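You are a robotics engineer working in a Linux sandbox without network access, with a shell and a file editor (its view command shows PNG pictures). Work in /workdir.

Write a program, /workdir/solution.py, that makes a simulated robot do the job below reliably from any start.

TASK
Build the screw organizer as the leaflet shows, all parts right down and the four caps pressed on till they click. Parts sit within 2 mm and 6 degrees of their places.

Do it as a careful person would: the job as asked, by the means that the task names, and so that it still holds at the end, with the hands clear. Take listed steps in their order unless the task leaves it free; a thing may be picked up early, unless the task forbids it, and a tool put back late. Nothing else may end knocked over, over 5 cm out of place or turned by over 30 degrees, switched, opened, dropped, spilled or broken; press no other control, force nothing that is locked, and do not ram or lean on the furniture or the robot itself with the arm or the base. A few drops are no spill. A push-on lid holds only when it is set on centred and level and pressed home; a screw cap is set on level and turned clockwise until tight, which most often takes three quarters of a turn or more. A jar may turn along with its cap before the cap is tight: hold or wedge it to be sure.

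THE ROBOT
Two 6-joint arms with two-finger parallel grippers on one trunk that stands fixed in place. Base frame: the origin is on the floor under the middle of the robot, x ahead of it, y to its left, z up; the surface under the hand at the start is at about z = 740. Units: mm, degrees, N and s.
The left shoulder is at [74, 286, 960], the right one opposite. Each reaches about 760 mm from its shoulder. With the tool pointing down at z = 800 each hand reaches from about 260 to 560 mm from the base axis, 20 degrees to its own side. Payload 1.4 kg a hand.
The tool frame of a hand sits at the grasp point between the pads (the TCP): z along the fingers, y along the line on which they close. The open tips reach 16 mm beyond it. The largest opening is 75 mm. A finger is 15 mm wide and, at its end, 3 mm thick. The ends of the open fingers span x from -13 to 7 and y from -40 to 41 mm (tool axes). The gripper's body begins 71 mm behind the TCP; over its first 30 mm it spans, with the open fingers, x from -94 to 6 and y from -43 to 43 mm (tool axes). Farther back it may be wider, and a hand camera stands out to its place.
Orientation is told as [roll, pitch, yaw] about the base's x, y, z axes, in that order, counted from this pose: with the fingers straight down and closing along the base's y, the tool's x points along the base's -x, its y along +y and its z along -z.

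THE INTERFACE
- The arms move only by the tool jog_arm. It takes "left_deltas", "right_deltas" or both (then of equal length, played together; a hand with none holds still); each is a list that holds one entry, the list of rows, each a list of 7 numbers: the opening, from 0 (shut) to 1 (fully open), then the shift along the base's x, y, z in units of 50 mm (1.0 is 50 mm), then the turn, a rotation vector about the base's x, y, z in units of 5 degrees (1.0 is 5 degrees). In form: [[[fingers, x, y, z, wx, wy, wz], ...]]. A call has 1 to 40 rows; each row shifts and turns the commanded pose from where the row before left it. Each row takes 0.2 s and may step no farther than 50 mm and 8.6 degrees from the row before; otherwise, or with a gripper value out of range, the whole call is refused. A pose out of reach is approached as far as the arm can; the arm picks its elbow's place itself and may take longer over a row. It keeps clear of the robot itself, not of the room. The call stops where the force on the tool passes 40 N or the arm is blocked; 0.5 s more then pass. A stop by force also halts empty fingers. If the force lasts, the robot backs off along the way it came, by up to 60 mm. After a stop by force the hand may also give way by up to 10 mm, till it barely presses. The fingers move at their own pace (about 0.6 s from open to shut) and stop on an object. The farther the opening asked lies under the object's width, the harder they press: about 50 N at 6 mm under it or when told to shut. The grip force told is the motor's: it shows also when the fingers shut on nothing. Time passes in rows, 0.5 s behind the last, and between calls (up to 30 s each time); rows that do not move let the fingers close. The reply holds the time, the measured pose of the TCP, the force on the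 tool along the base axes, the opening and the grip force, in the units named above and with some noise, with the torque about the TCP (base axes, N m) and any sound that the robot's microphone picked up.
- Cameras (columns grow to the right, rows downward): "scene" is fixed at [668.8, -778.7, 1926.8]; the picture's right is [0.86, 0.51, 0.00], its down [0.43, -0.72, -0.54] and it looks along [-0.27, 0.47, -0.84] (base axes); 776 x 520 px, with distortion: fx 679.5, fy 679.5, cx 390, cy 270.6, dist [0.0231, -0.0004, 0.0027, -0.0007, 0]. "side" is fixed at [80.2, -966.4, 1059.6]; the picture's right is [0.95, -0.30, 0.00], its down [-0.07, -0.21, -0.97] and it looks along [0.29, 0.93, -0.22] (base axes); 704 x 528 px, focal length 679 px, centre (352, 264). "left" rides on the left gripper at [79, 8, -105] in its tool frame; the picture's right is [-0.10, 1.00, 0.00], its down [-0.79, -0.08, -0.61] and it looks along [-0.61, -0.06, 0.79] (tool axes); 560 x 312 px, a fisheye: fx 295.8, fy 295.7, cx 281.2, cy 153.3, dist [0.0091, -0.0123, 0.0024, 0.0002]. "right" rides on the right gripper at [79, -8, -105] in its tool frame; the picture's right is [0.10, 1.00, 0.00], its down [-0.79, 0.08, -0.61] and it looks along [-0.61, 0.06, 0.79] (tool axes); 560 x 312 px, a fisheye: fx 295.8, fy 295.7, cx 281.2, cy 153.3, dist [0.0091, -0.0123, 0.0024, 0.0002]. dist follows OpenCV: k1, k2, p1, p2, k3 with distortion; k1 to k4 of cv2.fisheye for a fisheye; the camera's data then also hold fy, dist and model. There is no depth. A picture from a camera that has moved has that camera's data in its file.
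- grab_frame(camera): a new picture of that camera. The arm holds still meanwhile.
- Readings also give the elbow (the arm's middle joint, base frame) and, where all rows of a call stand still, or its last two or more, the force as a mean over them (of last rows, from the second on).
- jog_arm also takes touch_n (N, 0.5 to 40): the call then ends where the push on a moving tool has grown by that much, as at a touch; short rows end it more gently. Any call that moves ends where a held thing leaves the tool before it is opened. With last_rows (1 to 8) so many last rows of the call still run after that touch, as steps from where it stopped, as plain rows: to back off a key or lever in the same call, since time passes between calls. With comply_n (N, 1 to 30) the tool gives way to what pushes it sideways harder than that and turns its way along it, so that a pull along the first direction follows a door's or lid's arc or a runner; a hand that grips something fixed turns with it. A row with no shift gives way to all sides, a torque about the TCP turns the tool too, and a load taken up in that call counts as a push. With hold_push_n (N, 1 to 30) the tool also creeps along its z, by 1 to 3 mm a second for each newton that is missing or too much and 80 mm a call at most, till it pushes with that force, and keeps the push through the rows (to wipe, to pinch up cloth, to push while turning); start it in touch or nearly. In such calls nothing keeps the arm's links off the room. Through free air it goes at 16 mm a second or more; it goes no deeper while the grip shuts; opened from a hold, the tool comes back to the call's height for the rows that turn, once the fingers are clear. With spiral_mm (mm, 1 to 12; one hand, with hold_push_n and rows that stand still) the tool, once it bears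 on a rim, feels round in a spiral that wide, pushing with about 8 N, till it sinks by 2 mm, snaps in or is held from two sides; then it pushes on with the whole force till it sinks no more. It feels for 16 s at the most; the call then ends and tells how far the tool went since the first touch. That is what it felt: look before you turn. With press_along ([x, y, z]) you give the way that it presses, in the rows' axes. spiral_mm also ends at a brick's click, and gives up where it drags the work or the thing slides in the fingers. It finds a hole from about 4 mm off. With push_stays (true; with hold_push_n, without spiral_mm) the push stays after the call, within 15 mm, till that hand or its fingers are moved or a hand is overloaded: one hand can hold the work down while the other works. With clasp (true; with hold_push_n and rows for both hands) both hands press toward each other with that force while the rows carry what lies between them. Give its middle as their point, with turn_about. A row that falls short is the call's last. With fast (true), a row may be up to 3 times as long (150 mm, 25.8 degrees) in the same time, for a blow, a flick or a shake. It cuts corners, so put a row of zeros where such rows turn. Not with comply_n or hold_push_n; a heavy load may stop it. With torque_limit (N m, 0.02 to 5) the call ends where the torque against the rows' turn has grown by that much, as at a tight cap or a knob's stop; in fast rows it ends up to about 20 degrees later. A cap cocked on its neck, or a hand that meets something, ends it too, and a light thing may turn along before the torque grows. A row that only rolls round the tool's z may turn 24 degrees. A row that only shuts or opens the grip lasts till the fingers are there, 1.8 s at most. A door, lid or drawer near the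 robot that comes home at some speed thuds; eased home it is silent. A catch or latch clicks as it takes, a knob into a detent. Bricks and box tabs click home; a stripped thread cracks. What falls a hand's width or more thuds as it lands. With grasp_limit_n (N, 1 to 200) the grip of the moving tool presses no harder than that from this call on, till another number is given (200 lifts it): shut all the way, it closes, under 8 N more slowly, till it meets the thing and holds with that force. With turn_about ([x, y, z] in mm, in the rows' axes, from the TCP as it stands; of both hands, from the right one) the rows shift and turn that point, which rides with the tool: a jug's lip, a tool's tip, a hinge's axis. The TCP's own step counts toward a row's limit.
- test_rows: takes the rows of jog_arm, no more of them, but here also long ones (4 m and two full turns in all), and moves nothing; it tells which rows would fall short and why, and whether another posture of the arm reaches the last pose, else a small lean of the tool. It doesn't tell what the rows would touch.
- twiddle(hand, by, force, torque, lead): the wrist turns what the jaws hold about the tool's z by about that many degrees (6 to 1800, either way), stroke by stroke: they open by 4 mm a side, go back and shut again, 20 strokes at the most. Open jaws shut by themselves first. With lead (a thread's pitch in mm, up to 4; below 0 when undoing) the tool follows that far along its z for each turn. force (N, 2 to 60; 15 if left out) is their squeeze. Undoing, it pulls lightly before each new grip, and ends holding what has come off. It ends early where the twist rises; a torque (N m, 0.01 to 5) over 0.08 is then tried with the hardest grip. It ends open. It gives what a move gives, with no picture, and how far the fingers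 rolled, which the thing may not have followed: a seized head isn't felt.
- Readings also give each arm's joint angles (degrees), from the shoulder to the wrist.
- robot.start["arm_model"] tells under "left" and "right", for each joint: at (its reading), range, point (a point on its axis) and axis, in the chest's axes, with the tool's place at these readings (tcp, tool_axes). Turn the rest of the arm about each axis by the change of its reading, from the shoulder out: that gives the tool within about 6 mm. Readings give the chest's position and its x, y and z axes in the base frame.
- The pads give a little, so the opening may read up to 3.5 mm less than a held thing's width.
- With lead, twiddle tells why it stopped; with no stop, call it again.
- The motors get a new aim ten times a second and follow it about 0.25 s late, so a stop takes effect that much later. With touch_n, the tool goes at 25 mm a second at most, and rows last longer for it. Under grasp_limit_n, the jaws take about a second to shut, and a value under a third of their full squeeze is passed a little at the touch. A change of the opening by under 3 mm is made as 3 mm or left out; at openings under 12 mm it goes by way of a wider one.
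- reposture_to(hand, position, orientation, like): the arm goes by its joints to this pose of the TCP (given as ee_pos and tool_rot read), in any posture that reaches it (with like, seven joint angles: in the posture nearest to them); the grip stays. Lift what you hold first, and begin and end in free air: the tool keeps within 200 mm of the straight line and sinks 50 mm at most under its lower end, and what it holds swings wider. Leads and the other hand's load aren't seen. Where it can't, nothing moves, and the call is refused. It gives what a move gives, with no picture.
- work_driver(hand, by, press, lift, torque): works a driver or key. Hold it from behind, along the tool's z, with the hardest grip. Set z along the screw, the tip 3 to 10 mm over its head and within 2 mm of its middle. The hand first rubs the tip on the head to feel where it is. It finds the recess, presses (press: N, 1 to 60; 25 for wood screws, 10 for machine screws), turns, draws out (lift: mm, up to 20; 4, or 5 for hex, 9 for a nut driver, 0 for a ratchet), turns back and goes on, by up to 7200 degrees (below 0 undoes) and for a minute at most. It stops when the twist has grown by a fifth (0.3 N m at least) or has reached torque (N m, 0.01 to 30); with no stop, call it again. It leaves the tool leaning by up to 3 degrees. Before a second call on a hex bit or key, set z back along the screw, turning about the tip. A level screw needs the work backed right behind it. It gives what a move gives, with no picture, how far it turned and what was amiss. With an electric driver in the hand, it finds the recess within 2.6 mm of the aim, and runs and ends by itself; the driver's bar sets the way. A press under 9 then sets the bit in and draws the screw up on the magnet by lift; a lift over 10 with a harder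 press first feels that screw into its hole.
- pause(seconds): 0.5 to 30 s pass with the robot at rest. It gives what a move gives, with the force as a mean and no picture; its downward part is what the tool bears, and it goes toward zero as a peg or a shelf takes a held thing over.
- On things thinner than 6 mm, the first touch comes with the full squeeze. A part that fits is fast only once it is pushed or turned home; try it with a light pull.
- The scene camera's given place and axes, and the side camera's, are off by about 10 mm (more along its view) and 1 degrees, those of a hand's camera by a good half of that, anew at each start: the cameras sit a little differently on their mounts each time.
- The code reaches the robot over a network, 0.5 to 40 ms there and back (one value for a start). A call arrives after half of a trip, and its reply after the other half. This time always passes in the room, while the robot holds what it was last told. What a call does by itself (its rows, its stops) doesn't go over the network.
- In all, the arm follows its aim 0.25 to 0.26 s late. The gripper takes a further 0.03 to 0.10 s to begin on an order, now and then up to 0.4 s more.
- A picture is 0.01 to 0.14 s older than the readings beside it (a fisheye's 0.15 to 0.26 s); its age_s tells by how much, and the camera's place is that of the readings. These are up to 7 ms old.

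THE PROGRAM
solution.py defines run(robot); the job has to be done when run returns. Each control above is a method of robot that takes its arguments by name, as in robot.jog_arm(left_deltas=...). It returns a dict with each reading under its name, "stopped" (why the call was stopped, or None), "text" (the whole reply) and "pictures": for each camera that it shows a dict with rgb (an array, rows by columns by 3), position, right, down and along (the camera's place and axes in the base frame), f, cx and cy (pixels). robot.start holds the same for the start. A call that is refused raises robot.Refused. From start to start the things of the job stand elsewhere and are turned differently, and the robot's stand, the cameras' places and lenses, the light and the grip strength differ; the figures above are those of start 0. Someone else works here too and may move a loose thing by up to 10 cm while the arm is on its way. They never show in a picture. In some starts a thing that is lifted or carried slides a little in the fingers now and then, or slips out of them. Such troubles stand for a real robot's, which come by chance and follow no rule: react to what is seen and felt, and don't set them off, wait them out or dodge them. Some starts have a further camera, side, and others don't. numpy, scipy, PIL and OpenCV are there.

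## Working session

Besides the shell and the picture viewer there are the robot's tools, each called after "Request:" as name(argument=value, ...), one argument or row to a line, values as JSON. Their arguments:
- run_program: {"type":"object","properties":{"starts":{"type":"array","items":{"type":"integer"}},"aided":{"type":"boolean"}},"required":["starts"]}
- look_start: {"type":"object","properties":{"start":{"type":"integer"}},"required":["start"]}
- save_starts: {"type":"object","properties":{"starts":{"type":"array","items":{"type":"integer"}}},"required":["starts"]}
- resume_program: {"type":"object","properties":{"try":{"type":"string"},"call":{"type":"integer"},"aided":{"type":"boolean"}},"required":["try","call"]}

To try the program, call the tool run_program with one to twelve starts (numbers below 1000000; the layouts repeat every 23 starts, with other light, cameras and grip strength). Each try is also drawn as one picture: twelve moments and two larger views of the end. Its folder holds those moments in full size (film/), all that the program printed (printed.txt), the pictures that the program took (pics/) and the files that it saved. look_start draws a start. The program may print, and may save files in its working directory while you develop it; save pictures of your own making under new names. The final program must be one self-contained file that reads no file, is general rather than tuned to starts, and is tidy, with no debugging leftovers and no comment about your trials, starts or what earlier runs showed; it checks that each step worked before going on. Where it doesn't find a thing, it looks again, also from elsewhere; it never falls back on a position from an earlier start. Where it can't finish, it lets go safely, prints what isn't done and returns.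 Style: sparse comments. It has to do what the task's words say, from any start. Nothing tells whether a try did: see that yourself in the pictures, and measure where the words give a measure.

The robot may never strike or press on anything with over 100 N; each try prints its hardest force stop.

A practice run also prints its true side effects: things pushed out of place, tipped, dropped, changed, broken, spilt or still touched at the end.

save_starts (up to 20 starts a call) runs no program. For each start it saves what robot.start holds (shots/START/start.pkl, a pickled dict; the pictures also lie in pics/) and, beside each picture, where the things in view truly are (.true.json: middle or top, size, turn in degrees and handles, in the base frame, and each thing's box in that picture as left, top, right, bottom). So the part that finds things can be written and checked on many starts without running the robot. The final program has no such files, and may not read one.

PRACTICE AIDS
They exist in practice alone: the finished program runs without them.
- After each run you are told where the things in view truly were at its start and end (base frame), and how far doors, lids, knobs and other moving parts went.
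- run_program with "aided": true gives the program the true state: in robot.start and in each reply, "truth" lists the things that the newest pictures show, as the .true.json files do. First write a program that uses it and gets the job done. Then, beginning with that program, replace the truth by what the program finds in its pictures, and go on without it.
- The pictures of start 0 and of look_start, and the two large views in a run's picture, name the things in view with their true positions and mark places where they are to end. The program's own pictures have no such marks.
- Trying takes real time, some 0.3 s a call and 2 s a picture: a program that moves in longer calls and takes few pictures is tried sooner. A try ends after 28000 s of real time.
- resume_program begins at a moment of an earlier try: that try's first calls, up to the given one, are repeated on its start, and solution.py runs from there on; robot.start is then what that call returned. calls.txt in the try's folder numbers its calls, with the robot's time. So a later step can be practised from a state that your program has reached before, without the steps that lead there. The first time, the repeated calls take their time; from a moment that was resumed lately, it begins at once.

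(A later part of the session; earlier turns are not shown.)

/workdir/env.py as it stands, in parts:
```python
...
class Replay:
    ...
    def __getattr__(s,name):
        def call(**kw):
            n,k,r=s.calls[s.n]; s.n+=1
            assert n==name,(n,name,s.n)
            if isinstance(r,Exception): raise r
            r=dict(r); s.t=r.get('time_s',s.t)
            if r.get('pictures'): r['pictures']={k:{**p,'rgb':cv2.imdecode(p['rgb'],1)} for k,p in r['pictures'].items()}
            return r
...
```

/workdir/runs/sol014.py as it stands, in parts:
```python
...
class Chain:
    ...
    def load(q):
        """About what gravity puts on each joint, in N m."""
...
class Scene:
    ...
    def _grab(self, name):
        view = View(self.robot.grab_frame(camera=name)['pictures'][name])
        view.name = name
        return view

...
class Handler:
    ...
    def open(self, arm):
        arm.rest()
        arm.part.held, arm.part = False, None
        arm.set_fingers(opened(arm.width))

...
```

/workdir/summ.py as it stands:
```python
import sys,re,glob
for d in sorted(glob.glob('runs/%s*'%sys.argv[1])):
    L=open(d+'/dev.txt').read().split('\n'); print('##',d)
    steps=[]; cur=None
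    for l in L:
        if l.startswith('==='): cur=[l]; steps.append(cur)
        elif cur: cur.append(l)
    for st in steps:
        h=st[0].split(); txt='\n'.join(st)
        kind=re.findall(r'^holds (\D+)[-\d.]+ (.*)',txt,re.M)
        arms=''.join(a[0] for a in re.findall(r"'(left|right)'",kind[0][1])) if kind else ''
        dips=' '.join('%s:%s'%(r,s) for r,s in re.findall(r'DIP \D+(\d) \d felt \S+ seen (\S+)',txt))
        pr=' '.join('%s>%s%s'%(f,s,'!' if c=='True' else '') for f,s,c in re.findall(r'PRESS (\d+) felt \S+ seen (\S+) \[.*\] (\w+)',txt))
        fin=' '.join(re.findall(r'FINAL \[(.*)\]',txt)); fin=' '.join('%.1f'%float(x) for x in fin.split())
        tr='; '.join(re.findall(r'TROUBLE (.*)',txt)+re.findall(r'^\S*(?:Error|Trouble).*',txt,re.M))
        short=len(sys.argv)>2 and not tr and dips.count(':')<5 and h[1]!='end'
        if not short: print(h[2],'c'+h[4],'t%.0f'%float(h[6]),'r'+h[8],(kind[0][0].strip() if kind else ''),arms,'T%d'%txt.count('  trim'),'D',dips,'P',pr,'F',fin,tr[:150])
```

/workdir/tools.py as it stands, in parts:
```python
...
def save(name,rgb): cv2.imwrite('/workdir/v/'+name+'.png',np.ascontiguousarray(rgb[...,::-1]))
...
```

```bash
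cd /workdir; python summ.py 014 | cut -c1-250; cat runs/014_start46/dev.txt | grep -v 'cam ' | cut -c1-330
```

```text
## runs/014_start46
## runs/014_start51
0 c22 t57 r140 corner post l T8 D 0:1.3 0:5.1 P 4>-0.4 F 0.1 0.2 -0.3 0.1 -0.3 0.6 
1 c67 t118 r341 corner post r T26 D 0:4.3 P 4>-0.1 F -0.2 -0.1 -0.3 -0.1 0.0 -0.2 
2 c129 t183 r537 long wall l T38 D 0:9.1 1:5.0 P 4>-0.9 F -0.1 -0.9 -0.1 0.1 -0.3 0.3 
3 c215 t290 r811 cap l T79 D 0:0.2 0:0.2 0:0.1 0:0.0 0:0.2 0:0.1 0:0.2 0:0.4 0:0.1 0:0.0 0:0.1 0:0.2 0:0.5 0:0.5 0:0.5 0:0.4 P  F  
3 c426 t488 r1321   T0 D  P  F  
## runs/014_start53
0 c22 t67 r133 long divider r T44 D 0:1.0 0:0.7 0:2.7 P 4>-0.1 F -0.2 0.4 -0.1 -0.1 0.1 -0.0 
1 c117 t170 r395 long divider r T169 D 0:-7.1 0:-7.1 0:-7.0 0:-7.5 0:-6.9 0:-7.6 0:-7.1 0:-7.2 0:-8.9 0:-8.4 P  F  
1 c410 t486 r1321   T0 D  P  F  
## runs/014_start54
0 c20 t37 r127 corner post l T19 D 0:1.5 0:7.6 P 4>-0.1 F 0.5 -0.1 -0.1 -0.3 0.1 -0.1 
1 c76 t119 r362 cap r T20 D 0:1.9 0:6.4 P 4>0.6 9>-0.2 15>-0.3 22>-1.0 30>-5.7 F 0.1 0.3 -0.6 -1.2 0.7 -0.9 
2 c183 t269 r713 corner post l T15 D 0:2.0 0:2.3 P 4>-0.5 F -0.0 -0.2 -0.5 -0.2 -0.0 -0.1 
3 c237 t324 r869 corner post l T13 D 0:5.2 P 4>-0.1 F 0.2 -0.1 -0.2 -0.1 -0.0 -0.6 
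4 c280 t371 r1006 short wall l T37 D 0:6.3 1:6.2 P 4>-0.4 F  
4 c357 t459 r1322   T0 D  P  F  
## runs/014_start55
0 c24 t66 r152 corner post l T19 D 0:1.1 0:2.7 P 4>0.4 F 0.4 0.1 -0.2 0.3 0.0 0.6 
1 c82 t131 r392 corner post l T26 D 0:4.3 P 4>0.2 F 0.1 -0.4 -0.1 -0.2 0.1 0.0 
2 c144 t197 r614 long wall l T48 D 0:5.2 1:3.9 P 4>-0.9 F 0.9 -0.6 -0.4 0.5 -0.8 -0.3 
3 c249 t308 r922 cap r T9 D 0:3.7 P 4>0.7 9>-0.1 15>-0.7 22>-1.0 30>-6.1 F -0.1 -0.0 -0.7 -0.9 0.6 0.7 
4 c337 t437 r1212 corner post l T16 D  P  F  
4 c370 t480 r1322   T0 D  P  F  
## runs/014_start57
0 c29 t94 r194 corner post l T0 D  P  F  the corner post is not where it was
0 c36 t113 r231 corner post l T0 D  P  F  the corner post is not where it was
0 c45 t136 r278 corner post l T0 D  P  F  the corner post is not where it was
0 c54 t158 r321 corner post l T0 D  P  F  the corner post is not where it was
0 c63 t181 r363 corner post l T0 D  P  F  the corner post is not where it was
0 c72 t208 r401 corner post l T0 D  P  F  the corner post is not where it was
0 c81 t229 r433 corner post l T0 D  P  F  the corner post is not where it was
0 c90 t252 r475 corner post l T0 D  P  F  the corner post is not where it was
0 c99 t277 r521 corner post l T0 D  P  F  the corner post is not where it was
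0 c106 t301 r563 corner post l T0 D  P  F  the corner post is not where it was
0 c115 t328 r606 corner post l T0 D  P  F  the corner post is not where it was
0 c125 t359 r656 corner post l T0 D  P  F  the corner post is not where it was
0 c135 t393 r702 corner post l T0 D  P  F  the corner post is not where it was
0 c144 t416 r736 corner post l T0 D  P  F  the corner post is not where it was
0 c153 t447 r778 corner post l T0 D  P  F  the corner post is not where it was
0 c162 t471 r815 corner post l T53 D 0:0.6 0:0.8 0:4.9 P 4>-0.1 F 0.4 0.1 -0.4 0.1 -0.1 -0.3 
1 c270 t591 r1161 cap r T4 D 0:4.5 P 4>-7.8 9>-21.8 15>-37.4 22>-47.3 F  the cap is not seen in the hand
1 c312 t647 r1298 cap - r T0 D  P  F  
1 c315 t659 r1320   T0 D  P  F  
## runs/014_start59
0 c35 t108 r234 long divider r T28 D 0:2.6 P 4>-0.4 F 0.3 -0.2 -0.3 0.2 -0.3 0.1 
1 c99 t186 r443 long divider r T21 D 0:3.7 P 4>-0.8 F 0.5 -0.2 -0.6 0.3 -0.1 -0.0 
2 c157 t256 r625 cross divider r T20 D 0:5.1 1:6.2 P 4>17.6 9>17.6 15>17.0 F 0.3 0.1 -0.1 -0.4 0.2 0.0 
3 c226 t335 r836 cross divider r T4 D  P  F  the fingers did not close on the cross divider
3 c244 t374 r905 cross divider r T8 D 0:6.2 1:4.7 P 4>-0.8 F -0.4 -0.4 -0.3 -0.5 -0.1 -0.9 
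4 c287 t437 r1040 corner post r T5 D 0:3.5 P 4>0.1 F 0.1 0.0 -0.0 0.1 -0.1 -0.8 
5 c321 t484 r1169 corner post l T29 D  P  F  
5 c371 t543 r1321   T0 D  P  F  
## runs/014_start60
0 c24 t73 r178 corner post l T29 D 0:-0.1 0:-0.0 0:1.1 0:4.6 P 4>0.1 F 0.4 -0.1 -0.1 0.2 -0.0 -0.7 
1 c105 t162 r474 corner post l T22 D 0:5.7 P 4>-0.1 F -0.1 -0.3 -0.1 0.0 0.1 0.1 
2 c163 t222 r668 long wall l T13 D 0:2.3 1:4.9 P 4>0.8 9>-0.7 F -0.5 -0.2 -0.1 0.1 -0.8 0.2 
3 c223 t292 r854 cap r T22 D 0:4.2 P 4>-7.6 9>-19.8 15>-30.6 22>-45.5 30>-57.2 F  the right arm was stopped: out of reach
3 c291 t369 r1072 cap - r T22 D 0:3.9 P 4>-12.5 F  the cap is not seen in the hand
3 c340 t422 r1198 cap - r T3 D 0:6.8 P 4>-10.9 F  the cap is not seen in the hand
3 c363 t447 r1263 cap - r T10 D  P  F  
3 c382 t473 r1321   T0 D  P  F  
## runs/014_start67
0 c50 t145 r310 long divider r T24 D 0:1.5 0:4.0 P 4>-0.5 F 0.5 0.1 -0.3 0.1 0.1 -0.0 
1 c113 t224 r497 long divider r T27 D 0:4.6 P 4>-1.0 F -0.2 0.1 -0.8 0.2 1.3 0.2 
2 c177 t305 r684 cross divider r T47 D 0:5.4 1:6.7 P 4>-0.9 F 0.8 0.7 -0.2 0.3 0.4 0.1 
3 c272 t405 r919 cross divider r T4 D  P  F  the fingers did not close on the cross divider
3 c288 t436 r977 cross divider r T40 D 0:5.1 1:2.6 P 4>-0.0 F 0.9 0.7 -0.1 0.4 0.2 -1.5 
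4 c372 t525 r1205 corner post r T13 D 0:4.4 P  F  
4 c405 t570 r1320   T0 D  P  F  
start centre [ 0.17  0.13 -0.23  0.15 -0.1   0.13] band [0.42 1.04 1.02 0.57 0.91 0.77]
again centre [ 0.05  0.23 -0.15  0.13 -0.    0.02] band [0.36 1.4  0.5  0.91 0.72 0.79]
TEXT right ["stopped in row 9 (right hand): the force on the tool changed by as much as was asked; the commanded pose now lies on the row's line, as far along as the tool got"]
the right arm was stopped: stopped in row 9 (right hand): the force on the tool changed by as much as was asked; the commanded pose now lies on the row's line, as far along as the tool got [  2.99 -28.53  44.73] [-0.3 -0.4  1.1]
after touch centre [ 0.03  0.07  0.01 -0.04 -0.14 -0.05] band [0.4  1.   1.01 0.67 0.74 0.8 ]
regained time_s: 36.1 | left_ee_pos: [329.0, 407.7, 1032.7] | left_tool_rot: [-0.3, -16.1, 22.1] | left_ft_force: [-0.4, -1.1, -0.7] | left_ft_torque: [0.01, 0.02, 0.01] | left_opening: 75.1 | left_gripper_force: 0.0 | left [  8.95 -24.18 144.9 ]
after regain centre [-0.09  0.02  0.22 -0.09 -0.07 -0.26] band [0.33 1.27 0.73 0.78 0.73 0.64]
TEXT right ["stopped in row 9 (right hand): the force on the tool changed by as much as was asked; the commanded pose now lies on the row's line, as far along as the tool got"]
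the right arm was stopped: stopped in row 9 (right hand): the force on the tool changed by as much as was asked; the commanded pose now lies on the row's line, as far along as the tool got [  1.8  -29.76  44.79] [-0.7  0.9  1.7]
after touch centre [-0.13 -0.15  0.31 -0.2   0.02 -0.03] band [0.36 1.19 0.84 0.71 0.72 0.68]
regained time_s: 57.6 | left_ee_pos: [329.1, 407.7, 1032.7] | left_tool_rot: [-0.3, -16.1, 22.1] | left_ft_force: [-0.1, -0.4, 0.4] | left_ft_torque: [0.0, 0.0, 0.02] | left_opening: 75.1 | left_gripper_force: 0.1 | left_jo [  8.36 -25.71 143.57]
after regain centre [-0.03 -0.02  0.31 -0.32 -0.06 -0.05] band [0.4  1.27 0.76 0.74 0.75 0.71]
TEXT right ['stops so far: 1, the hardest at 40 N', 'stopped in row 4 (right hand): the force on the tool passed its limit at 40 N (the readings are from after the stop); the commanded pose is now the measured one']
the right arm was stopped: stopped in row 4 (right hand): the force on the tool passed its limit at 40 N (the readings are from after the stop); the commanded pose is now the measured one [  4.02 -28.82  44.94] [ 0.2 -0.1 -0.6]
TEXT right ['stops so far: 1, the hardest at 40 N']
TEXT right ['stops so far: 1, the hardest at 40 N']
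TEXT right ['stops so far: 1, the hardest at 40 N']
TEXT right ['stops so far: 1, the hardest at 40 N']
after force centre [-0.16  0.2  -0.12 -0.22 -0.14 -0.08] band [0.37 1.1  0.9  0.75 0.84 0.81]
regained time_s: 77.5 | left_ee_pos: [329.1, 407.6, 1032.7] | left_tool_rot: [-0.3, -16.1, 22.1] | left_ft_force: [0.3, 0.4, 0.5] | left_ft_torque: [0.0, -0.03, -0.01] | left_opening: 75.1 | left_gripper_force: 0.1 | left_j [  8.06 -25.34 142.59]
TEXT right ['stops so far: 1, the hardest at 40 N']
TEXT right ['stops so far: 1, the hardest at 40 N']
TEXT right ['stops so far: 1, the hardest at 40 N']
after regain centre [0.06 0.11 0.   0.12 0.08 0.19] band [0.39 1.25 0.69 0.83 0.8  0.7 ]
TEXT right ['stops so far: 1, the hardest at 40 N']
```

```bash
cd /workdir && for s in 54 57; do echo "#### $s"; awk '/holds cap/{f=1} f' runs/014_start$s/dev.txt | grep -v 'trim\|lineup' | head -48 | cut -c1-200; done
```

```text
#### 54
holds cap 0.9 [('right', [1.0, 0.0, 11.0], [-0.13, 0.0, -0.99])]
    cam right [-0.68 -0.13 -0.89 -0.04  0.4  -0.11] q 0.75 n 625
  sight [ 0.68 -0.71 -1.17  0.75  0.31  0.56] q 0.83 n 95
    cam right [ 0.19 -0.44 -0.37  0.06  0.14 -0.11] q 0.71 n 590
  sight [-0.   -0.06 -0.02 -0.25  0.21 -0.5 ] q 0.81 n 102
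  closed 28.2 30.0 [ 0.17  0.    0.97  0.   -0.21  0.  ]
    cam right [-0.35  0.34  0.37  0.06  0.06  0.14] q 0.76 n 605
  regrip [-0.66  0.38 -2.01 -0.54 -0.78  0.18] q 0.74 n 73 grip [-0.49  0.38 -1.04 -0.54 -0.99  0.18]
holds cap -4.7 [('right', [2.0, -0.0, 10.0], [-0.11, 0.0, -0.99])]
  watcher [0.47 0.54 0.66] 28 own 0.8
    cam right [ 3.62 -1.71 -1.72  0.29  0.02  0.1 ] q 0.76 n 455
    cam left [-0.51  0.15 -0.26 -0.24 -0.14 -0.18] q 0.75 n 479
  regrip [ 1.12 -0.23 -0.43 -0.1   1.94  0.19] q 0.67 n 81 grip [ 0.63  0.15 -1.47 -0.64  0.95  0.38]
   bundle [0.69 0.81] [ 0.47 -0.19 -1.25 -1.41  0.17  0.82] [ 0.35  0.13 -0.02 -0.07 -0.1   0.1 ]
    cam right [ 0.33 -0.01  0.33  0.1  -0.16 -0.07] q 0.83 n 396
    cam left [-0.1   0.13 -0.3  -0.04 -0.03 -0.05] q 0.75 n 482
   bundle [0.69 0.82] [-0.08 -0.07 -1.2  -1.67  0.99  1.06] [ 0.37  0.08 -0.11  0.15  0.04  0.3 ]
    cam right [ 0.69 -0.2   0.53 -0.1  -0.17  0.13] q 0.83 n 396
    cam left [-0.19 -0.   -0.17 -0.01 -0.01  0.  ] q 0.76 n 461
   bundle [0.67 0.82] [-0.29 -0.12 -0.95 -1.64  1.55  0.61] [ 0.41  0.08 -0.1   0.19  0.04  0.21]
    cam right [ 0.12 -0.16  0.14 -0.02 -0.02 -0.05] q 0.83 n 397
    cam left [-0.1   0.   -0.16 -0.01  0.   -0.02] q 0.75 n 462
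   bundle [0.7  0.82] [-0.46 -0.24 -0.84 -1.89  1.73  0.52] [ 0.43  0.04 -0.09  0.13  0.11  0.25]
    cam right [ 0.07 -0.01 -0.22 -0.05  0.03  0.01] q 0.83 n 390
    cam left [-0.05  0.04 -0.15 -0.02  0.   -0.  ] q 0.76 n 445
   bundle [0.57 0.81] [-0.35  0.09 -1.19 -1.21  2.68  0.77] [ 0.3   0.44  0.06 -0.82 -0.21 -0.11]
 DIP cap 0 0 felt 2.0 seen 1.9 [ 0.05 -2.03 -1.91] [0. 0.]
    cam right [ 0.4   0.12 -0.01  0.   -0.    0.02] q 0.81 n 403
    cam left [ 0.12  0.06 -0.16 -0.01  0.02  0.  ] q 0.76 n 434
   bundle [0.58 0.81] [-0.67  0.12 -1.03 -1.01  2.82  0.36] [-0.25 -0.15  0.04  0.51 -0.8   0.06]
 DIP cap 0 0 felt 6.2 seen 6.4 [-0.03 -1.28 -6.36] [0. 0.]
    cam right [ 0.27 -0.21  0.2   0.03 -0.11 -0.02] q 0.79 n 396
    cam left [-0.26 -0.01 -0.04 -0.01 -0.02 -0.01] q 0.74 n 449
   bundle [0.69 0.83] [-1.05  0.13 -0.38 -1.22  2.56  0.52] [ 0.43  0.18 -0.02  0.02  0.63 -0.08]
 PRESS 4 felt 1.0 seen 0.6 [1.49 1.39 6.64] False
    cam right [0.36 0.06 0.37 0.07 0.01 0.02] q 0.83 n 397
   bundle [0.68 0.83] [-1.51  0.43 -0.57 -0.51  2.94  0.04] [ 0.31  0.23 -0.06 -0.06  0.08  0.15]
 PRESS 9 felt -0.7 seen -0.2 [-0.42  0.11 10.51] False
    cam right [ 0.69  0.32  0.77  0.11 -0.13 -0.01] q 0.83 n 398
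    cam left [-0.11 -0.03 -0.06 -0.01  0.01 -0.  ] q 0.74 n 443
   bundle [0.69 0.83] [-1.6  -0.41 -1.09 -0.9   3.55  0.19] [ 0.31  0.19 -0.08  0.07  0.21  0.11]
 PRESS 15 felt -1.1 seen -0.3 [ 0.65  0.56 17.01] False
TEXT right ['heard: snap']
    cam right [ 1.37  0.55  1.28  0.24 -0.28 -0.1 ] q 0.76 n 399
   bundle [0.7  0.81] [-1.73 -1.83 -2.07 -1.47  4.63  0.56] [ 0.6   0.1  -0.08  0.14  1.16 -0.11]
 PRESS 22 felt -2.3 seen -1.0 [-1.44 -1.48 23.99] False
    cam LOST right q 0.11 n 407
   bundle [0.59 0.36] [-0.28  0.26 -2.79 -0.61  7.12  0.49] [ 0.44  0.12 -0.07 -0.03  0.61 -2.52]
#### 57
holds cap 1.0 [('right', [4.0, 0.0, 10.0], [-0.38, 0.0, -0.92])]
    cam right [-1.83  1.01 -0.14 -0.33  0.23 -0.09] q 0.84 n 456
  sight [ 0.81  0.16 -0.73 -0.29  0.24 -0.69] q 0.75 n 66
    cam right [-0.06  0.01  0.17 -0.03 -0.01 -0.08] q 0.83 n 385
  sight [ 0.2   0.05 -0.21 -0.31  0.2   0.04] q 0.78 n 68
  closed 29.9 30.0 [-0.23  0.    0.38  0.   -0.19  0.  ]
    cam LOST right q 0.41 n 433
  regrip [-0.7   0.51  0.74  0.55 -1.59 -0.25] q 0.82 n 77 grip [-0.93  0.51  1.12  0.55 -1.78 -0.26]
holds cap -4.8 [('right', [5.0, -0.0, 11.0], [-0.35, 0.0, -0.94])]
  watcher [0.38 0.48 0.53] 30 own 0.89
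    cam LOST right q 0.15 n 786
    cam LOST left q 0.15 n 573
  regrip [ 1.56 -0.25  0.18 -1.25 -5.56  0.35] q 0.63 n 93 grip [ 0.63  0.25  1.3  -0.68 -7.34  0.14]
   bundle [0.61 0.09] [ 1.74  0.09  1.5  -1.13 -7.55  0.16] [-0.1  -0.27 -0.01  0.36 -0.05  0.24]
    cam LOST right q 0.17 n 805
    cam LOST left q 0.13 n 535
   bundle [0.63 0.12] [ 1.52 -0.18  1.71 -1.21 -6.99 -0.22] [ 0.37  0.29  0.01 -0.37  0.71  1.57]
    cam LOST right q 0.16 n 797
    cam LOST left q 0.13 n 532
   bundle [0.56 0.11] [ 2.05 -0.15  1.92 -0.83 -7.73  0.73] [ 0.37  0.39  0.1  -0.54  0.58  1.23]
    cam LOST right q 0.17 n 835
    cam LOST left q 0.12 n 512
   bundle [0.64 0.08] [ 1.47 -0.02  1.63 -1.31 -7.61  0.53] [-0.18 -0.02 -0.   -0.06 -0.25  0.35]
 DIP cap 0 0 felt 4.9 seen 4.5 [-0.1  -0.11 -4.5 ] [0. 0.]
    cam LOST right q 0.18 n 872
    cam LOST left q 0.12 n 490
   bundle [0.66 0.11] [ 0.49  0.58  1.15 -1.1  -7.76  0.33] [-0.42 -0.48 -0.25  0.63 -0.46  0.74]
 PRESS 4 felt -8.5 seen -7.8 [0.41 0.23 2.39] False
    cam LOST right q 0.15 n 814
    cam LOST left q 0.12 n 463
   bundle [0.65 0.11] [ 2.98  0.18  1.27 -0.69 -7.3  -0.09] [-0.09  0.38 -0.02 -0.37 -0.29 -1.5 ]
 PRESS 9 felt -21.3 seen -21.8 [2.13 0.15 2.93] False
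    cam LOST right q 0.18 n 757
    cam LOST left q 0.10 n 389
   bundle [0.57 0.14] [ 2.11  0.15  1.34 -0.75 -6.5  -0.05] [ 0.12  0.17 -0.04 -0.11  0.26 -0.03]
 PRESS 15 felt -37.5 seen -37.4 [3.19 0.44 5.81] False
    cam LOST right q 0.12 n 766
    cam LOST left q 0.11 n 336
   bundle [0.55 0.08] [ 1.4  -0.43  1.12 -1.18 -6.62  0.51] [-0.15 -0.14 -0.04  0.18 -0.12  0.67]
 PRESS 22 felt -47.7 seen -47.3 [ 3.18 -0.28 15.68] False
    cam LOST right q 0.13 n 693
    cam LOST left q 0.10 n 336
   bundle [0.37 0.08] [ 0.36 -0.12 -1.04  0.23 -9.38 -0.13] [ 0.02  0.13 -0.07 -0.04  0.04 -0.19]
  regrip [-2.09  0.17 -1.94  1.36 -5.93 -0.54] q 0.41 n 46 grip [ -1.95  -0.04  -0.9    0.12 -12.55  -0.17]
   bundle [0.4  0.09] [  0.56   0.05  -1.15   0.09 -13.06  -0.37] [-0.03 -0.05 -0.05  0.13  0.01 -0.09]
TROUBLE the cap is not seen in the hand
=== step 1 call 312 t 646.6 real 1298 cpu 164
holds cap -4.8 [('right', [-4.0, -1.0, 10.0], [0.17, 0.04, -0.98])]
```

View /workdir/runs/014_start57/film.png

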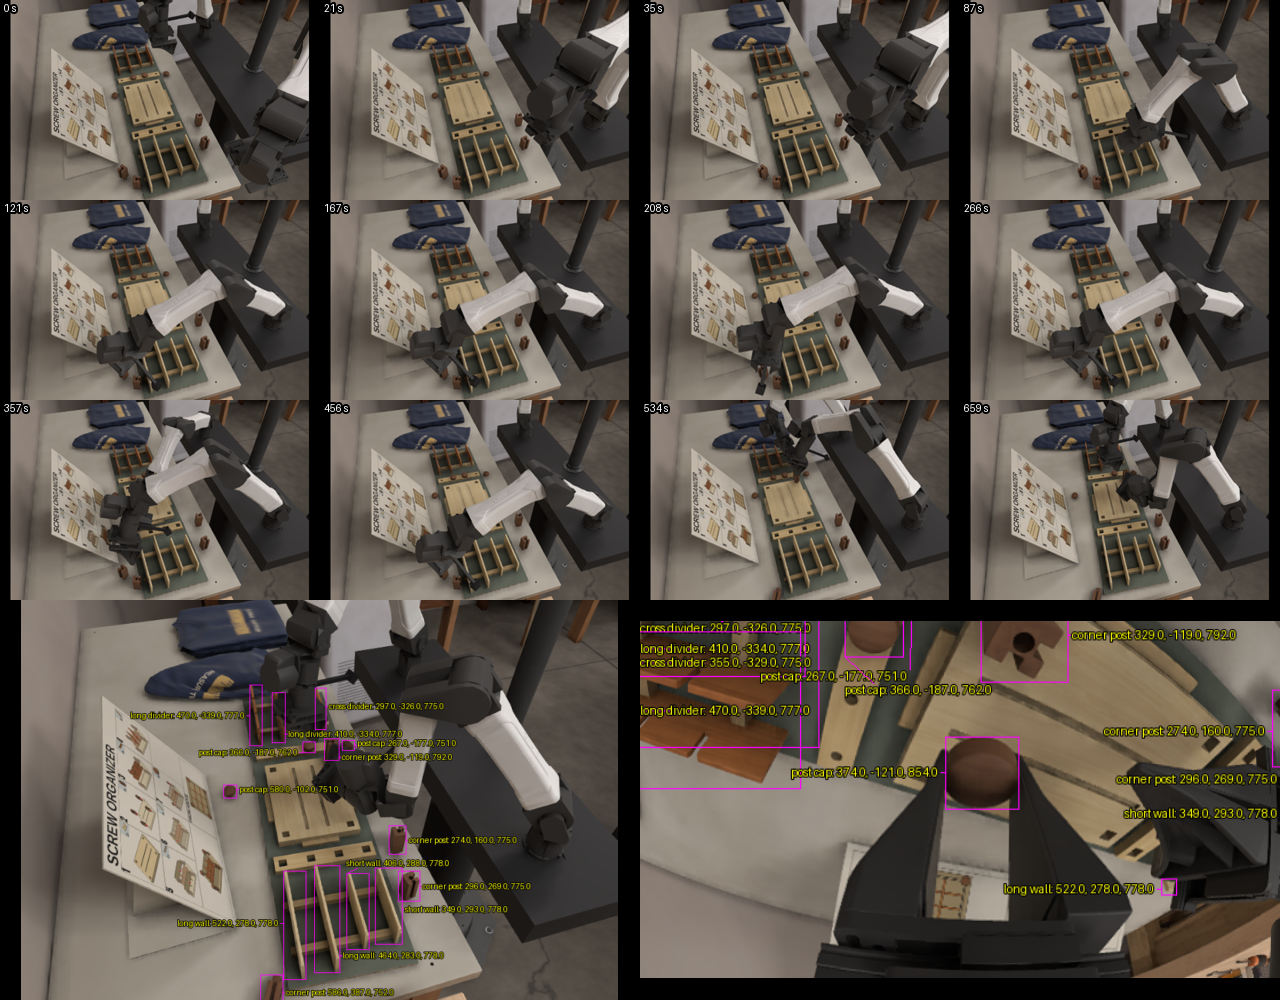

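```bash
cd /workdir && cat > strip.py <<'E'
"""strip.py run from to [cols]: the pictures taken between two calls, with moves listed."""
from env import *
start,calls=pickle.load(open('/workdir/runs/%s/log.pkl'%sys.argv[1],'rb')); a,b=int(sys.argv[2]),int(sys.argv[3]); ims=[]
for i in range(a,min(b,len(calls))):
    n,k,r=calls[i]
    if n=='grab_frame':
        im=cv2.imdecode(r['pictures'][k['camera']]['rgb'],1); im=cv2.resize(im,(560,312)); cv2.putText(im,'%d %s'%(i,k['camera']),(4,14),0,.5,(255,255,0),1); ims.append(im)
    elif isinstance(r,dict) and len(sys.argv)<6:
        h='left' if 'left_deltas' in k else 'right'
        print(i,h[0],len(k[h+'_deltas'][0]),'t',r['time_s'],r[h+'_ee_pos'],r[h+'_tool_rot'],'F',r[h+'_ft_force'],r[h+'_opening'],[l for l in r['text'].split('\n') if 'heard' in l or 'stopped' in l] or '')
c=int(sys.argv[4]) if len(sys.argv)>4 else 2
ims+=[0*ims[0]]*(-len(ims)%c); save('a',np.vstack([np.hstack(ims[i:i+c]) for i in range(0,len(ims),c)]))
E
python strip.py 014_start57 270 286
```

```text
270 l 21 t 599.6 [327.7, 411.2, 1031.7] [0.5, -16.5, 22.2] F [-0.7, -0.8, -1.5] 39.7 
271 r 27 t 605.6 [469.3, -188.3, 806.3] [3.6, -23.2, 2.6] F [-0.4, -0.2, -0.9] 45.8 
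273 r 7 t 607.6 [473.9, -186.3, 788.9] [3.9, -24.1, 2.2] F [-3.4, -0.6, 0.2] 45.8 
275 r 8 t 610.0 [471.2, -187.1, 776.5] [3.3, -23.1, 2.9] F [0.0, -0.4, 0.3] 45.8 
276 r 3 t 611.1 [471.1, -185.6, 776.5] [4.0, -23.0, 2.5] F [-1.3, -1.3, -0.7] 45.8 
277 r 2 t 612.3 [471.1, -186.0, 776.5] [3.8, -23.0, 2.4] F [-0.4, 0.2, -0.2] 29.9 
278 r 7 t 614.2 [464.9, -186.9, 778.6] [3.7, -21.1, 1.6] F [5.5, 1.9, -11.9] 29.6 
280 r 9 t 617.4 [367.6, -116.6, 864.9] [4.9, -21.4, 14.4] F [0.8, -0.5, -0.1] 28.1 
281 l 19 t 623.0 [380.7, -29.2, 883.9] [-71.3, 46.9, -6.1] F [-0.1, 1.0, 1.1] 0.0 
284 r 7 t 625.4 [372.2, -114.3, 860.2] [3.5, -17.0, 15.1] F [0.8, 0.5, -0.5] 28.1 
285 r 3 t 626.5 [370.5, -115.1, 857.6] [3.5, -16.2, 14.6] F [-0.6, -0.6, -0.7] 28.1 
```

View /workdir/v/a.png

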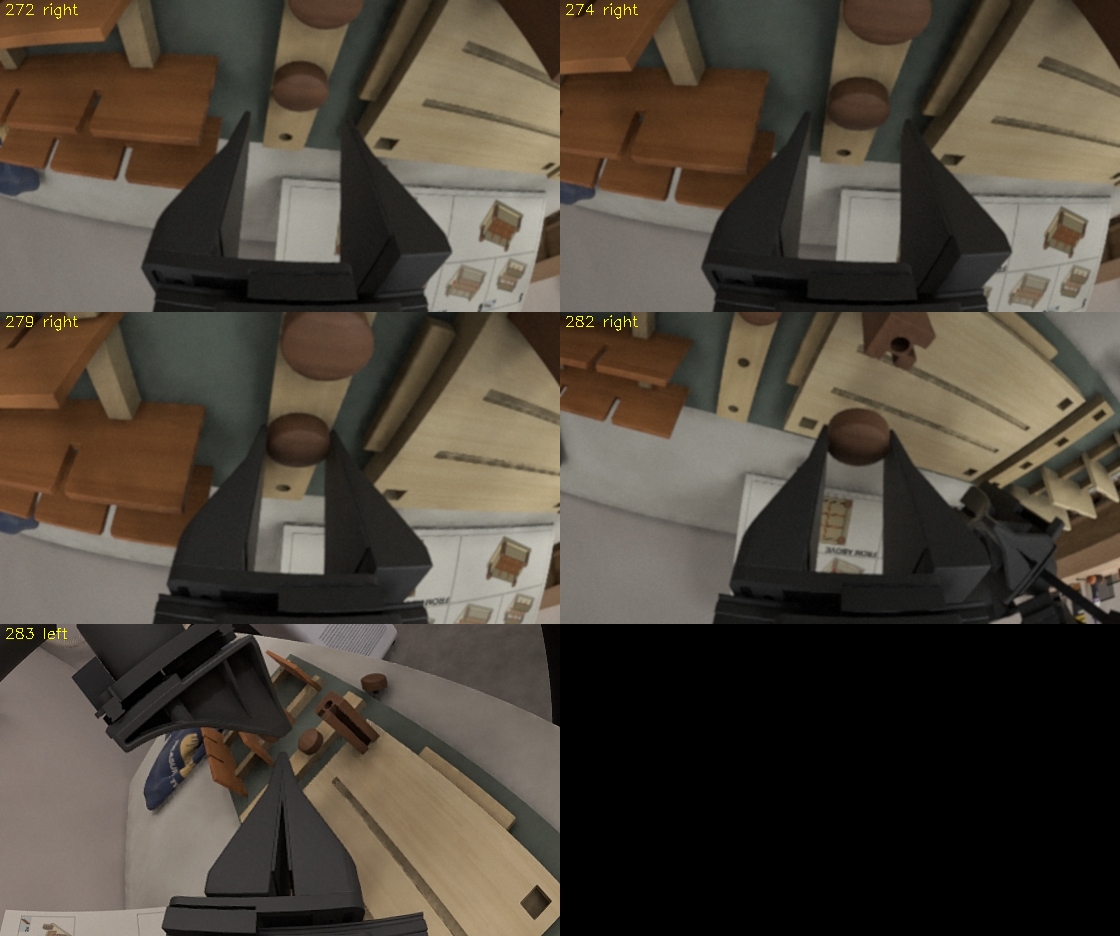

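```bash
cd /workdir && awk '/holds cap/{f=1} f' runs/014_start51/dev.txt | grep -v 'trim\|lineup\|cam ' | grep -B1 'DIP\|holds\|regrip\|watcher\|closed' | grep -v '^--' | head -40 | cut -c1-200; grep -n 'DIP cap' -c runs/014_start51/dev.txt; python strip.py 014_start51 232 256 2 | tail -12
```

```text
holds cap 1.7 [('left', [-7.0, 0.0, 9.0], [0.61, 0.0, -0.79])]
  sight [-1.88 -1.69 -0.44 -1.52  1.84 -1.76] q 0.55 n 79
  closed 28.1 30.0 [ 0.41  0.   -0.82  0.    0.16  0.  ]
  regrip [-1.63 -0.25  0.03  0.19 -4.3  -0.05] q 0.35 n 55 grip [-1.21 -0.25 -0.79  0.19 -4.14 -0.05]
holds cap -4.4 [('left', [-6.0, -0.0, 8.0], [0.61, 0.0, -0.79])]
  watcher [0.44 0.54 0.59] 30 own 1.13
  regrip [-4.28  0.46  1.99  0.13  3.51 -1.11] q 0.60 n 48 grip [-3.87  0.46  1.16  0.13  3.66 -1.11]
   bundle [0.63 0.81] [-2.79  0.48 -1.97  0.54  5.75 -0.53] [ 0.45  0.07 -0.09 -0.27 -0.08 -0.24]
 DIP cap 0 0 felt 0.9 seen 0.2 [ 0.31 -0.22 -0.25] [0. 0.]
   bundle [0.63 0.81] [-2.59  0.57 -2.18  0.38  5.77 -0.53] [ 0.5   0.07 -0.09 -0.22  0.06 -0.18]
 DIP cap 0 0 felt 0.4 seen 0.2 [ 0.19  0.04 -0.22] [0. 0.]
   bundle [0.61 0.8 ] [-2.57  0.43 -1.95  0.4   6.02 -0.42] [ 0.39  0.16 -0.03 -0.36 -0.15 -0.08]
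 DIP cap 0 1 felt -0.1 seen 0.1 [-0.24  0.01 -0.11] [-0.2   0.08]
   bundle [0.63 0.81] [-2.48  0.49 -2.32  0.43  6.14 -0.49] [ 0.38  0.18 -0.03 -0.39 -0.15 -0.02]
 DIP cap 0 1 felt 0.4 seen 0.0 [-0.42  0.15 -0.03] [-0.2   0.08]
   bundle [0.63 0.81] [-2.83  0.44 -1.91  0.22  5.75 -0.35] [ 0.37  0.14 -0.05 -0.33 -0.2  -0.24]
 DIP cap 0 2 felt 0.9 seen 0.2 [ 0.11 -0.42 -0.17] [ 0.06 -0.39]
   bundle [0.6 0.8] [-2.62  0.49 -2.21  0.4   6.01 -0.5 ] [ 0.5   0.1  -0.05 -0.31 -0.08 -0.11]
 DIP cap 0 2 felt 0.5 seen 0.1 [-0.26 -0.24 -0.1 ] [ 0.06 -0.39]
  watcher [0.43 0.51 0.58] 30 own 1.22
  regrip [ 0.14 -1.03 -0.26  0.64 -0.35 -0.31] q 0.47 n 36 grip [-1.32 -0.62 -2.53  1.06  5.66 -0.78]
   bundle [0.62 0.84] [-2.54  0.5  -1.98  0.56  6.16 -0.57] [ 0.37  0.19  0.03 -0.42 -0.26 -0.31]
 DIP cap 0 3 felt -0.1 seen 0.2 [ 1.1   0.82 -0.17] [0.54 0.38]
   bundle [0.66 0.82] [-2.85  0.59 -1.29  0.78  5.28 -0.77] [ 0.47  0.15  0.08 -0.37  0.02 -0.24]
 DIP cap 0 3 felt 0.2 seen 0.4 [ 2.09  0.19 -0.36] [0.54 0.38]
   bundle [0.6  0.82] [-2.36  0.56 -2.36  0.42  5.69 -0.46] [ 0.34  0.11  0.08 -0.27 -0.09 -0.36]
 DIP cap 0 4 felt 0.6 seen 0.1 [-3.29  2.6  -0.13] [0.54 0.38]
   bundle [0.59 0.82] [-2.34  0.36 -2.48  0.43  5.83 -0.51] [ 0.39  0.09  0.15 -0.28 -0.02 -0.33]
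 DIP cap 0 4 felt 0.3 seen 0.0 [-3.47  2.45 -0.04] [0.54 0.38]
   bundle [0.62 0.82] [-2.45  0.45 -2.15  0.49  6.01 -0.45] [ 0.3   0.04  0.01 -0.37 -0.16 -0.18]
 DIP cap 0 5 felt 0.2 seen 0.1 [ 1.23  0.53 -0.09] [0.54 0.38]
   bundle [0.65 0.8 ] [-2.93  0.42 -1.38  0.5   5.48 -0.5 ] [ 0.4   0.02  0.08 -0.37  0.16 -0.23]
 DIP cap 0 5 felt 0.1 seen 0.2 [ 2.36 -0.2  -0.25] [0.54 0.38]
  watcher [0.48 0.52 0.58] 30 own 1.23
  regrip [ 1.95 -0.11 -0.58 -0.06 -9.44 -0.14] q 0.55 n 43 grip [ 0.07  0.2  -2.02  0.5  -3.96 -0.61]
   bundle [0.61 0.81] [ 0.72  0.22 -2.12  0.1  -4.18 -0.08] [ 0.59 -0.31 -0.08  0.05  0.38 -0.57]
 DIP cap 0 6 felt 0.8 seen 0.5 [ 0.79  0.01 -0.45] [0.54 0.38]
   bundle [0.55 0.82] [ 0.91  0.07 -2.27 -0.05 -3.98 -0.18] [ 0.75 -0.4  -0.03  0.07  0.63 -0.65]
 DIP cap 0 6 felt 0.7 seen 0.5 [ 0.48  0.03 -0.47] [0.54 0.38]
   bundle [0.54 0.81] [ 0.87 -0.08 -1.84 -0.03 -4.18 -0.13] [ 0.44 -0.32  0.04 -0.02  0.24 -0.47]
16
238 l 3 t 333.1 [560.6, 132.7, 846.9] [3.9, -40.5, -33.8] F [1.7, -0.4, -0.3] 28.1 
239 l 3 t 334.2 [560.1, 132.7, 846.7] [4.2, -40.4, -34.2] F [2.5, -0.8, -0.6] 28.1 
242 l 6 t 336.2 [562.6, 129.7, 848.9] [3.7, -41.4, -34.4] F [-0.1, -0.6, -1.5] 28.1 
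243 l 3 t 337.3 [563.9, 130.3, 849.5] [4.4, -41.6, -35.3] F [1.8, -0.9, -1.3] 28.1 
244 l 3 t 338.4 [563.9, 130.2, 849.5] [4.4, -41.6, -35.3] F [2.0, -0.3, -0.6] 28.1 
245 l 3 t 339.6 [564.0, 130.7, 849.5] [4.4, -41.7, -35.3] F [0.5, 0.1, -0.5] 28.1 
246 l 3 t 340.7 [563.4, 131.0, 846.8] [4.3, -41.4, -35.2] F [1.4, 0.0, -0.8] 28.1 
249 l 3 t 342.3 [564.6, 130.7, 847.7] [4.5, -41.6, -35.3] F [-1.4, -0.2, 0.0] 28.1 
250 l 3 t 343.4 [565.4, 131.8, 847.4] [5.1, -41.5, -35.3] F [-1.3, 0.6, 0.1] 28.1 
251 l 6 t 345.1 [564.0, 131.1, 847.1] [4.3, -41.4, -34.3] F [0.5, -1.1, -1.1] 28.1 
254 l 6 t 347.1 [565.3, 130.9, 847.9] [3.8, -41.8, -33.5] F [1.1, 0.1, -1.1] 28.1 
255 l 3 t 348.3 [565.0, 130.8, 847.8] [3.4, -41.8, -32.7] F [-1.7, 0.5, 0.1] 28.1 
```

View /workdir/v/a.png

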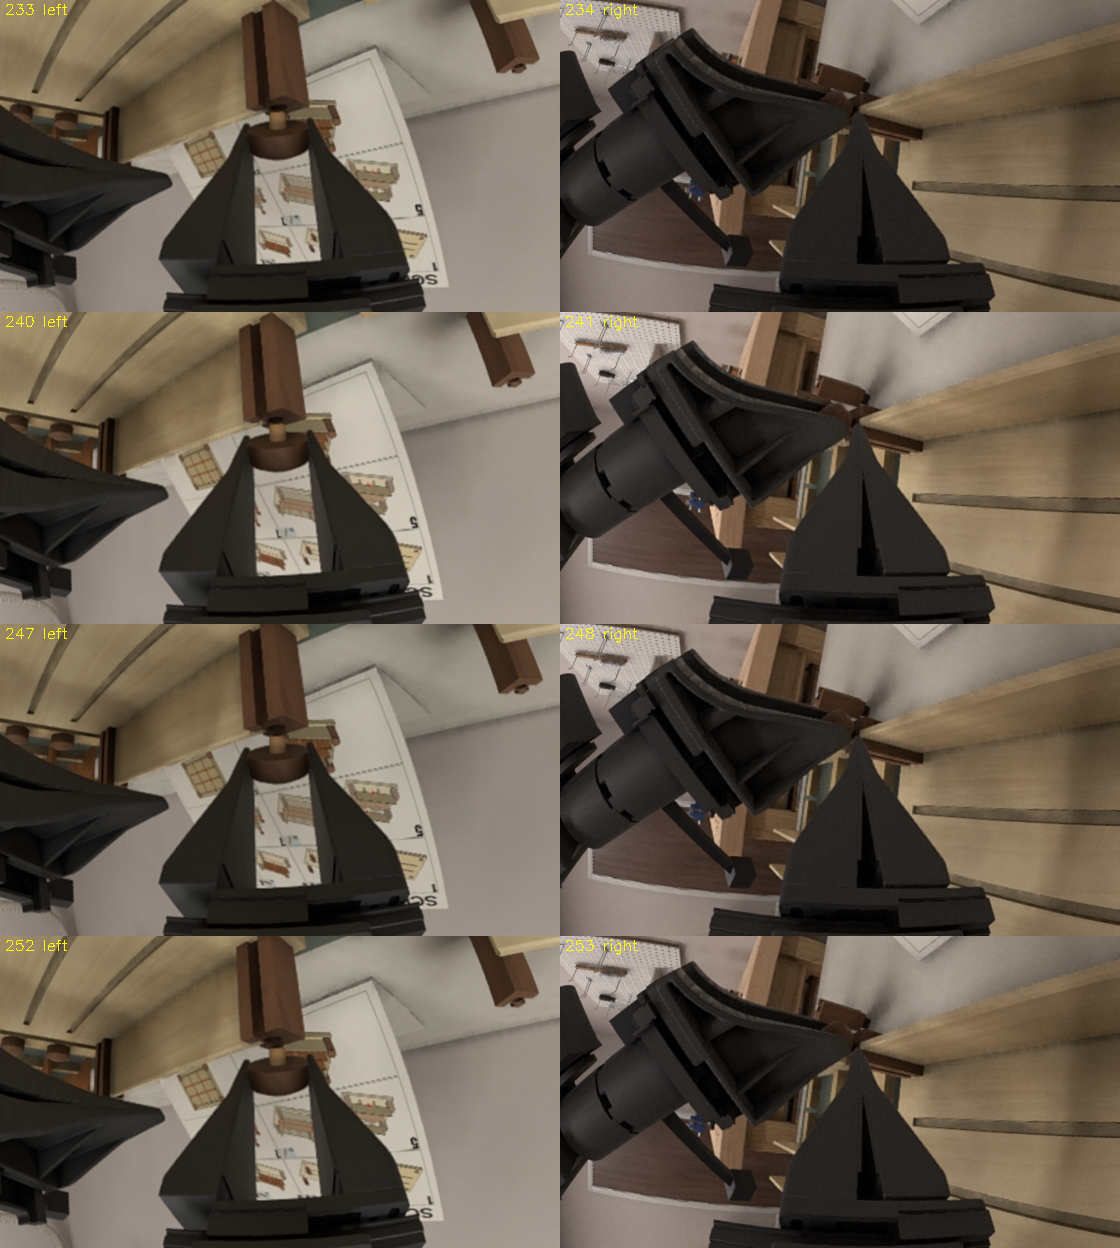

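```bash
cd /workdir && ls && wc -l src/*.py
```

```text
build.py
crops.py
dev
dev0.py
env.py
exp1.py
exp1fits.pkl
fits.pkl
kitpar.py
mounts.pkl
old
par.pkl
pics
rec.py
runs
shots
solution.py
src
start0
strip.py
summ.py
t1.py
t10.py
t11.py
t12.py
t13.py
t14.py
t15.py
t16.py
t17.py
t18.py
t2.py
t20.py
t21.py
t22.py
t23.py
t24.py
t25.py
t26.py
t27.py
t28.py
t29.py
t3.py
t30.py
t31.py
t32.py
t33.py
t34.py
t35.py
t36.py
t37.py
t38.py
t39.py
t4.py
t40.py
t41.py
t42.py
t43.py
t44.py
t45.py
t46.py
t47.py
t48.py
t49.py
t5.py
t50.py
t51.py
t6.py
t7.py
t8.py
t9.py
t_rect.py
tools.py
v
   260 src/a_geom.py
   150 src/b_models.py
   332 src/c_vision.py
   357 src/d_arm.py
   143 src/e_scene.py
   148 src/f_find.py
   175 src/g_room.py
   214 src/h_plan.py
   111 src/j_look.py
   135 src/k_handle.py
   203 src/m_insert.py
   101 src/p_main.py
  2329 total
```

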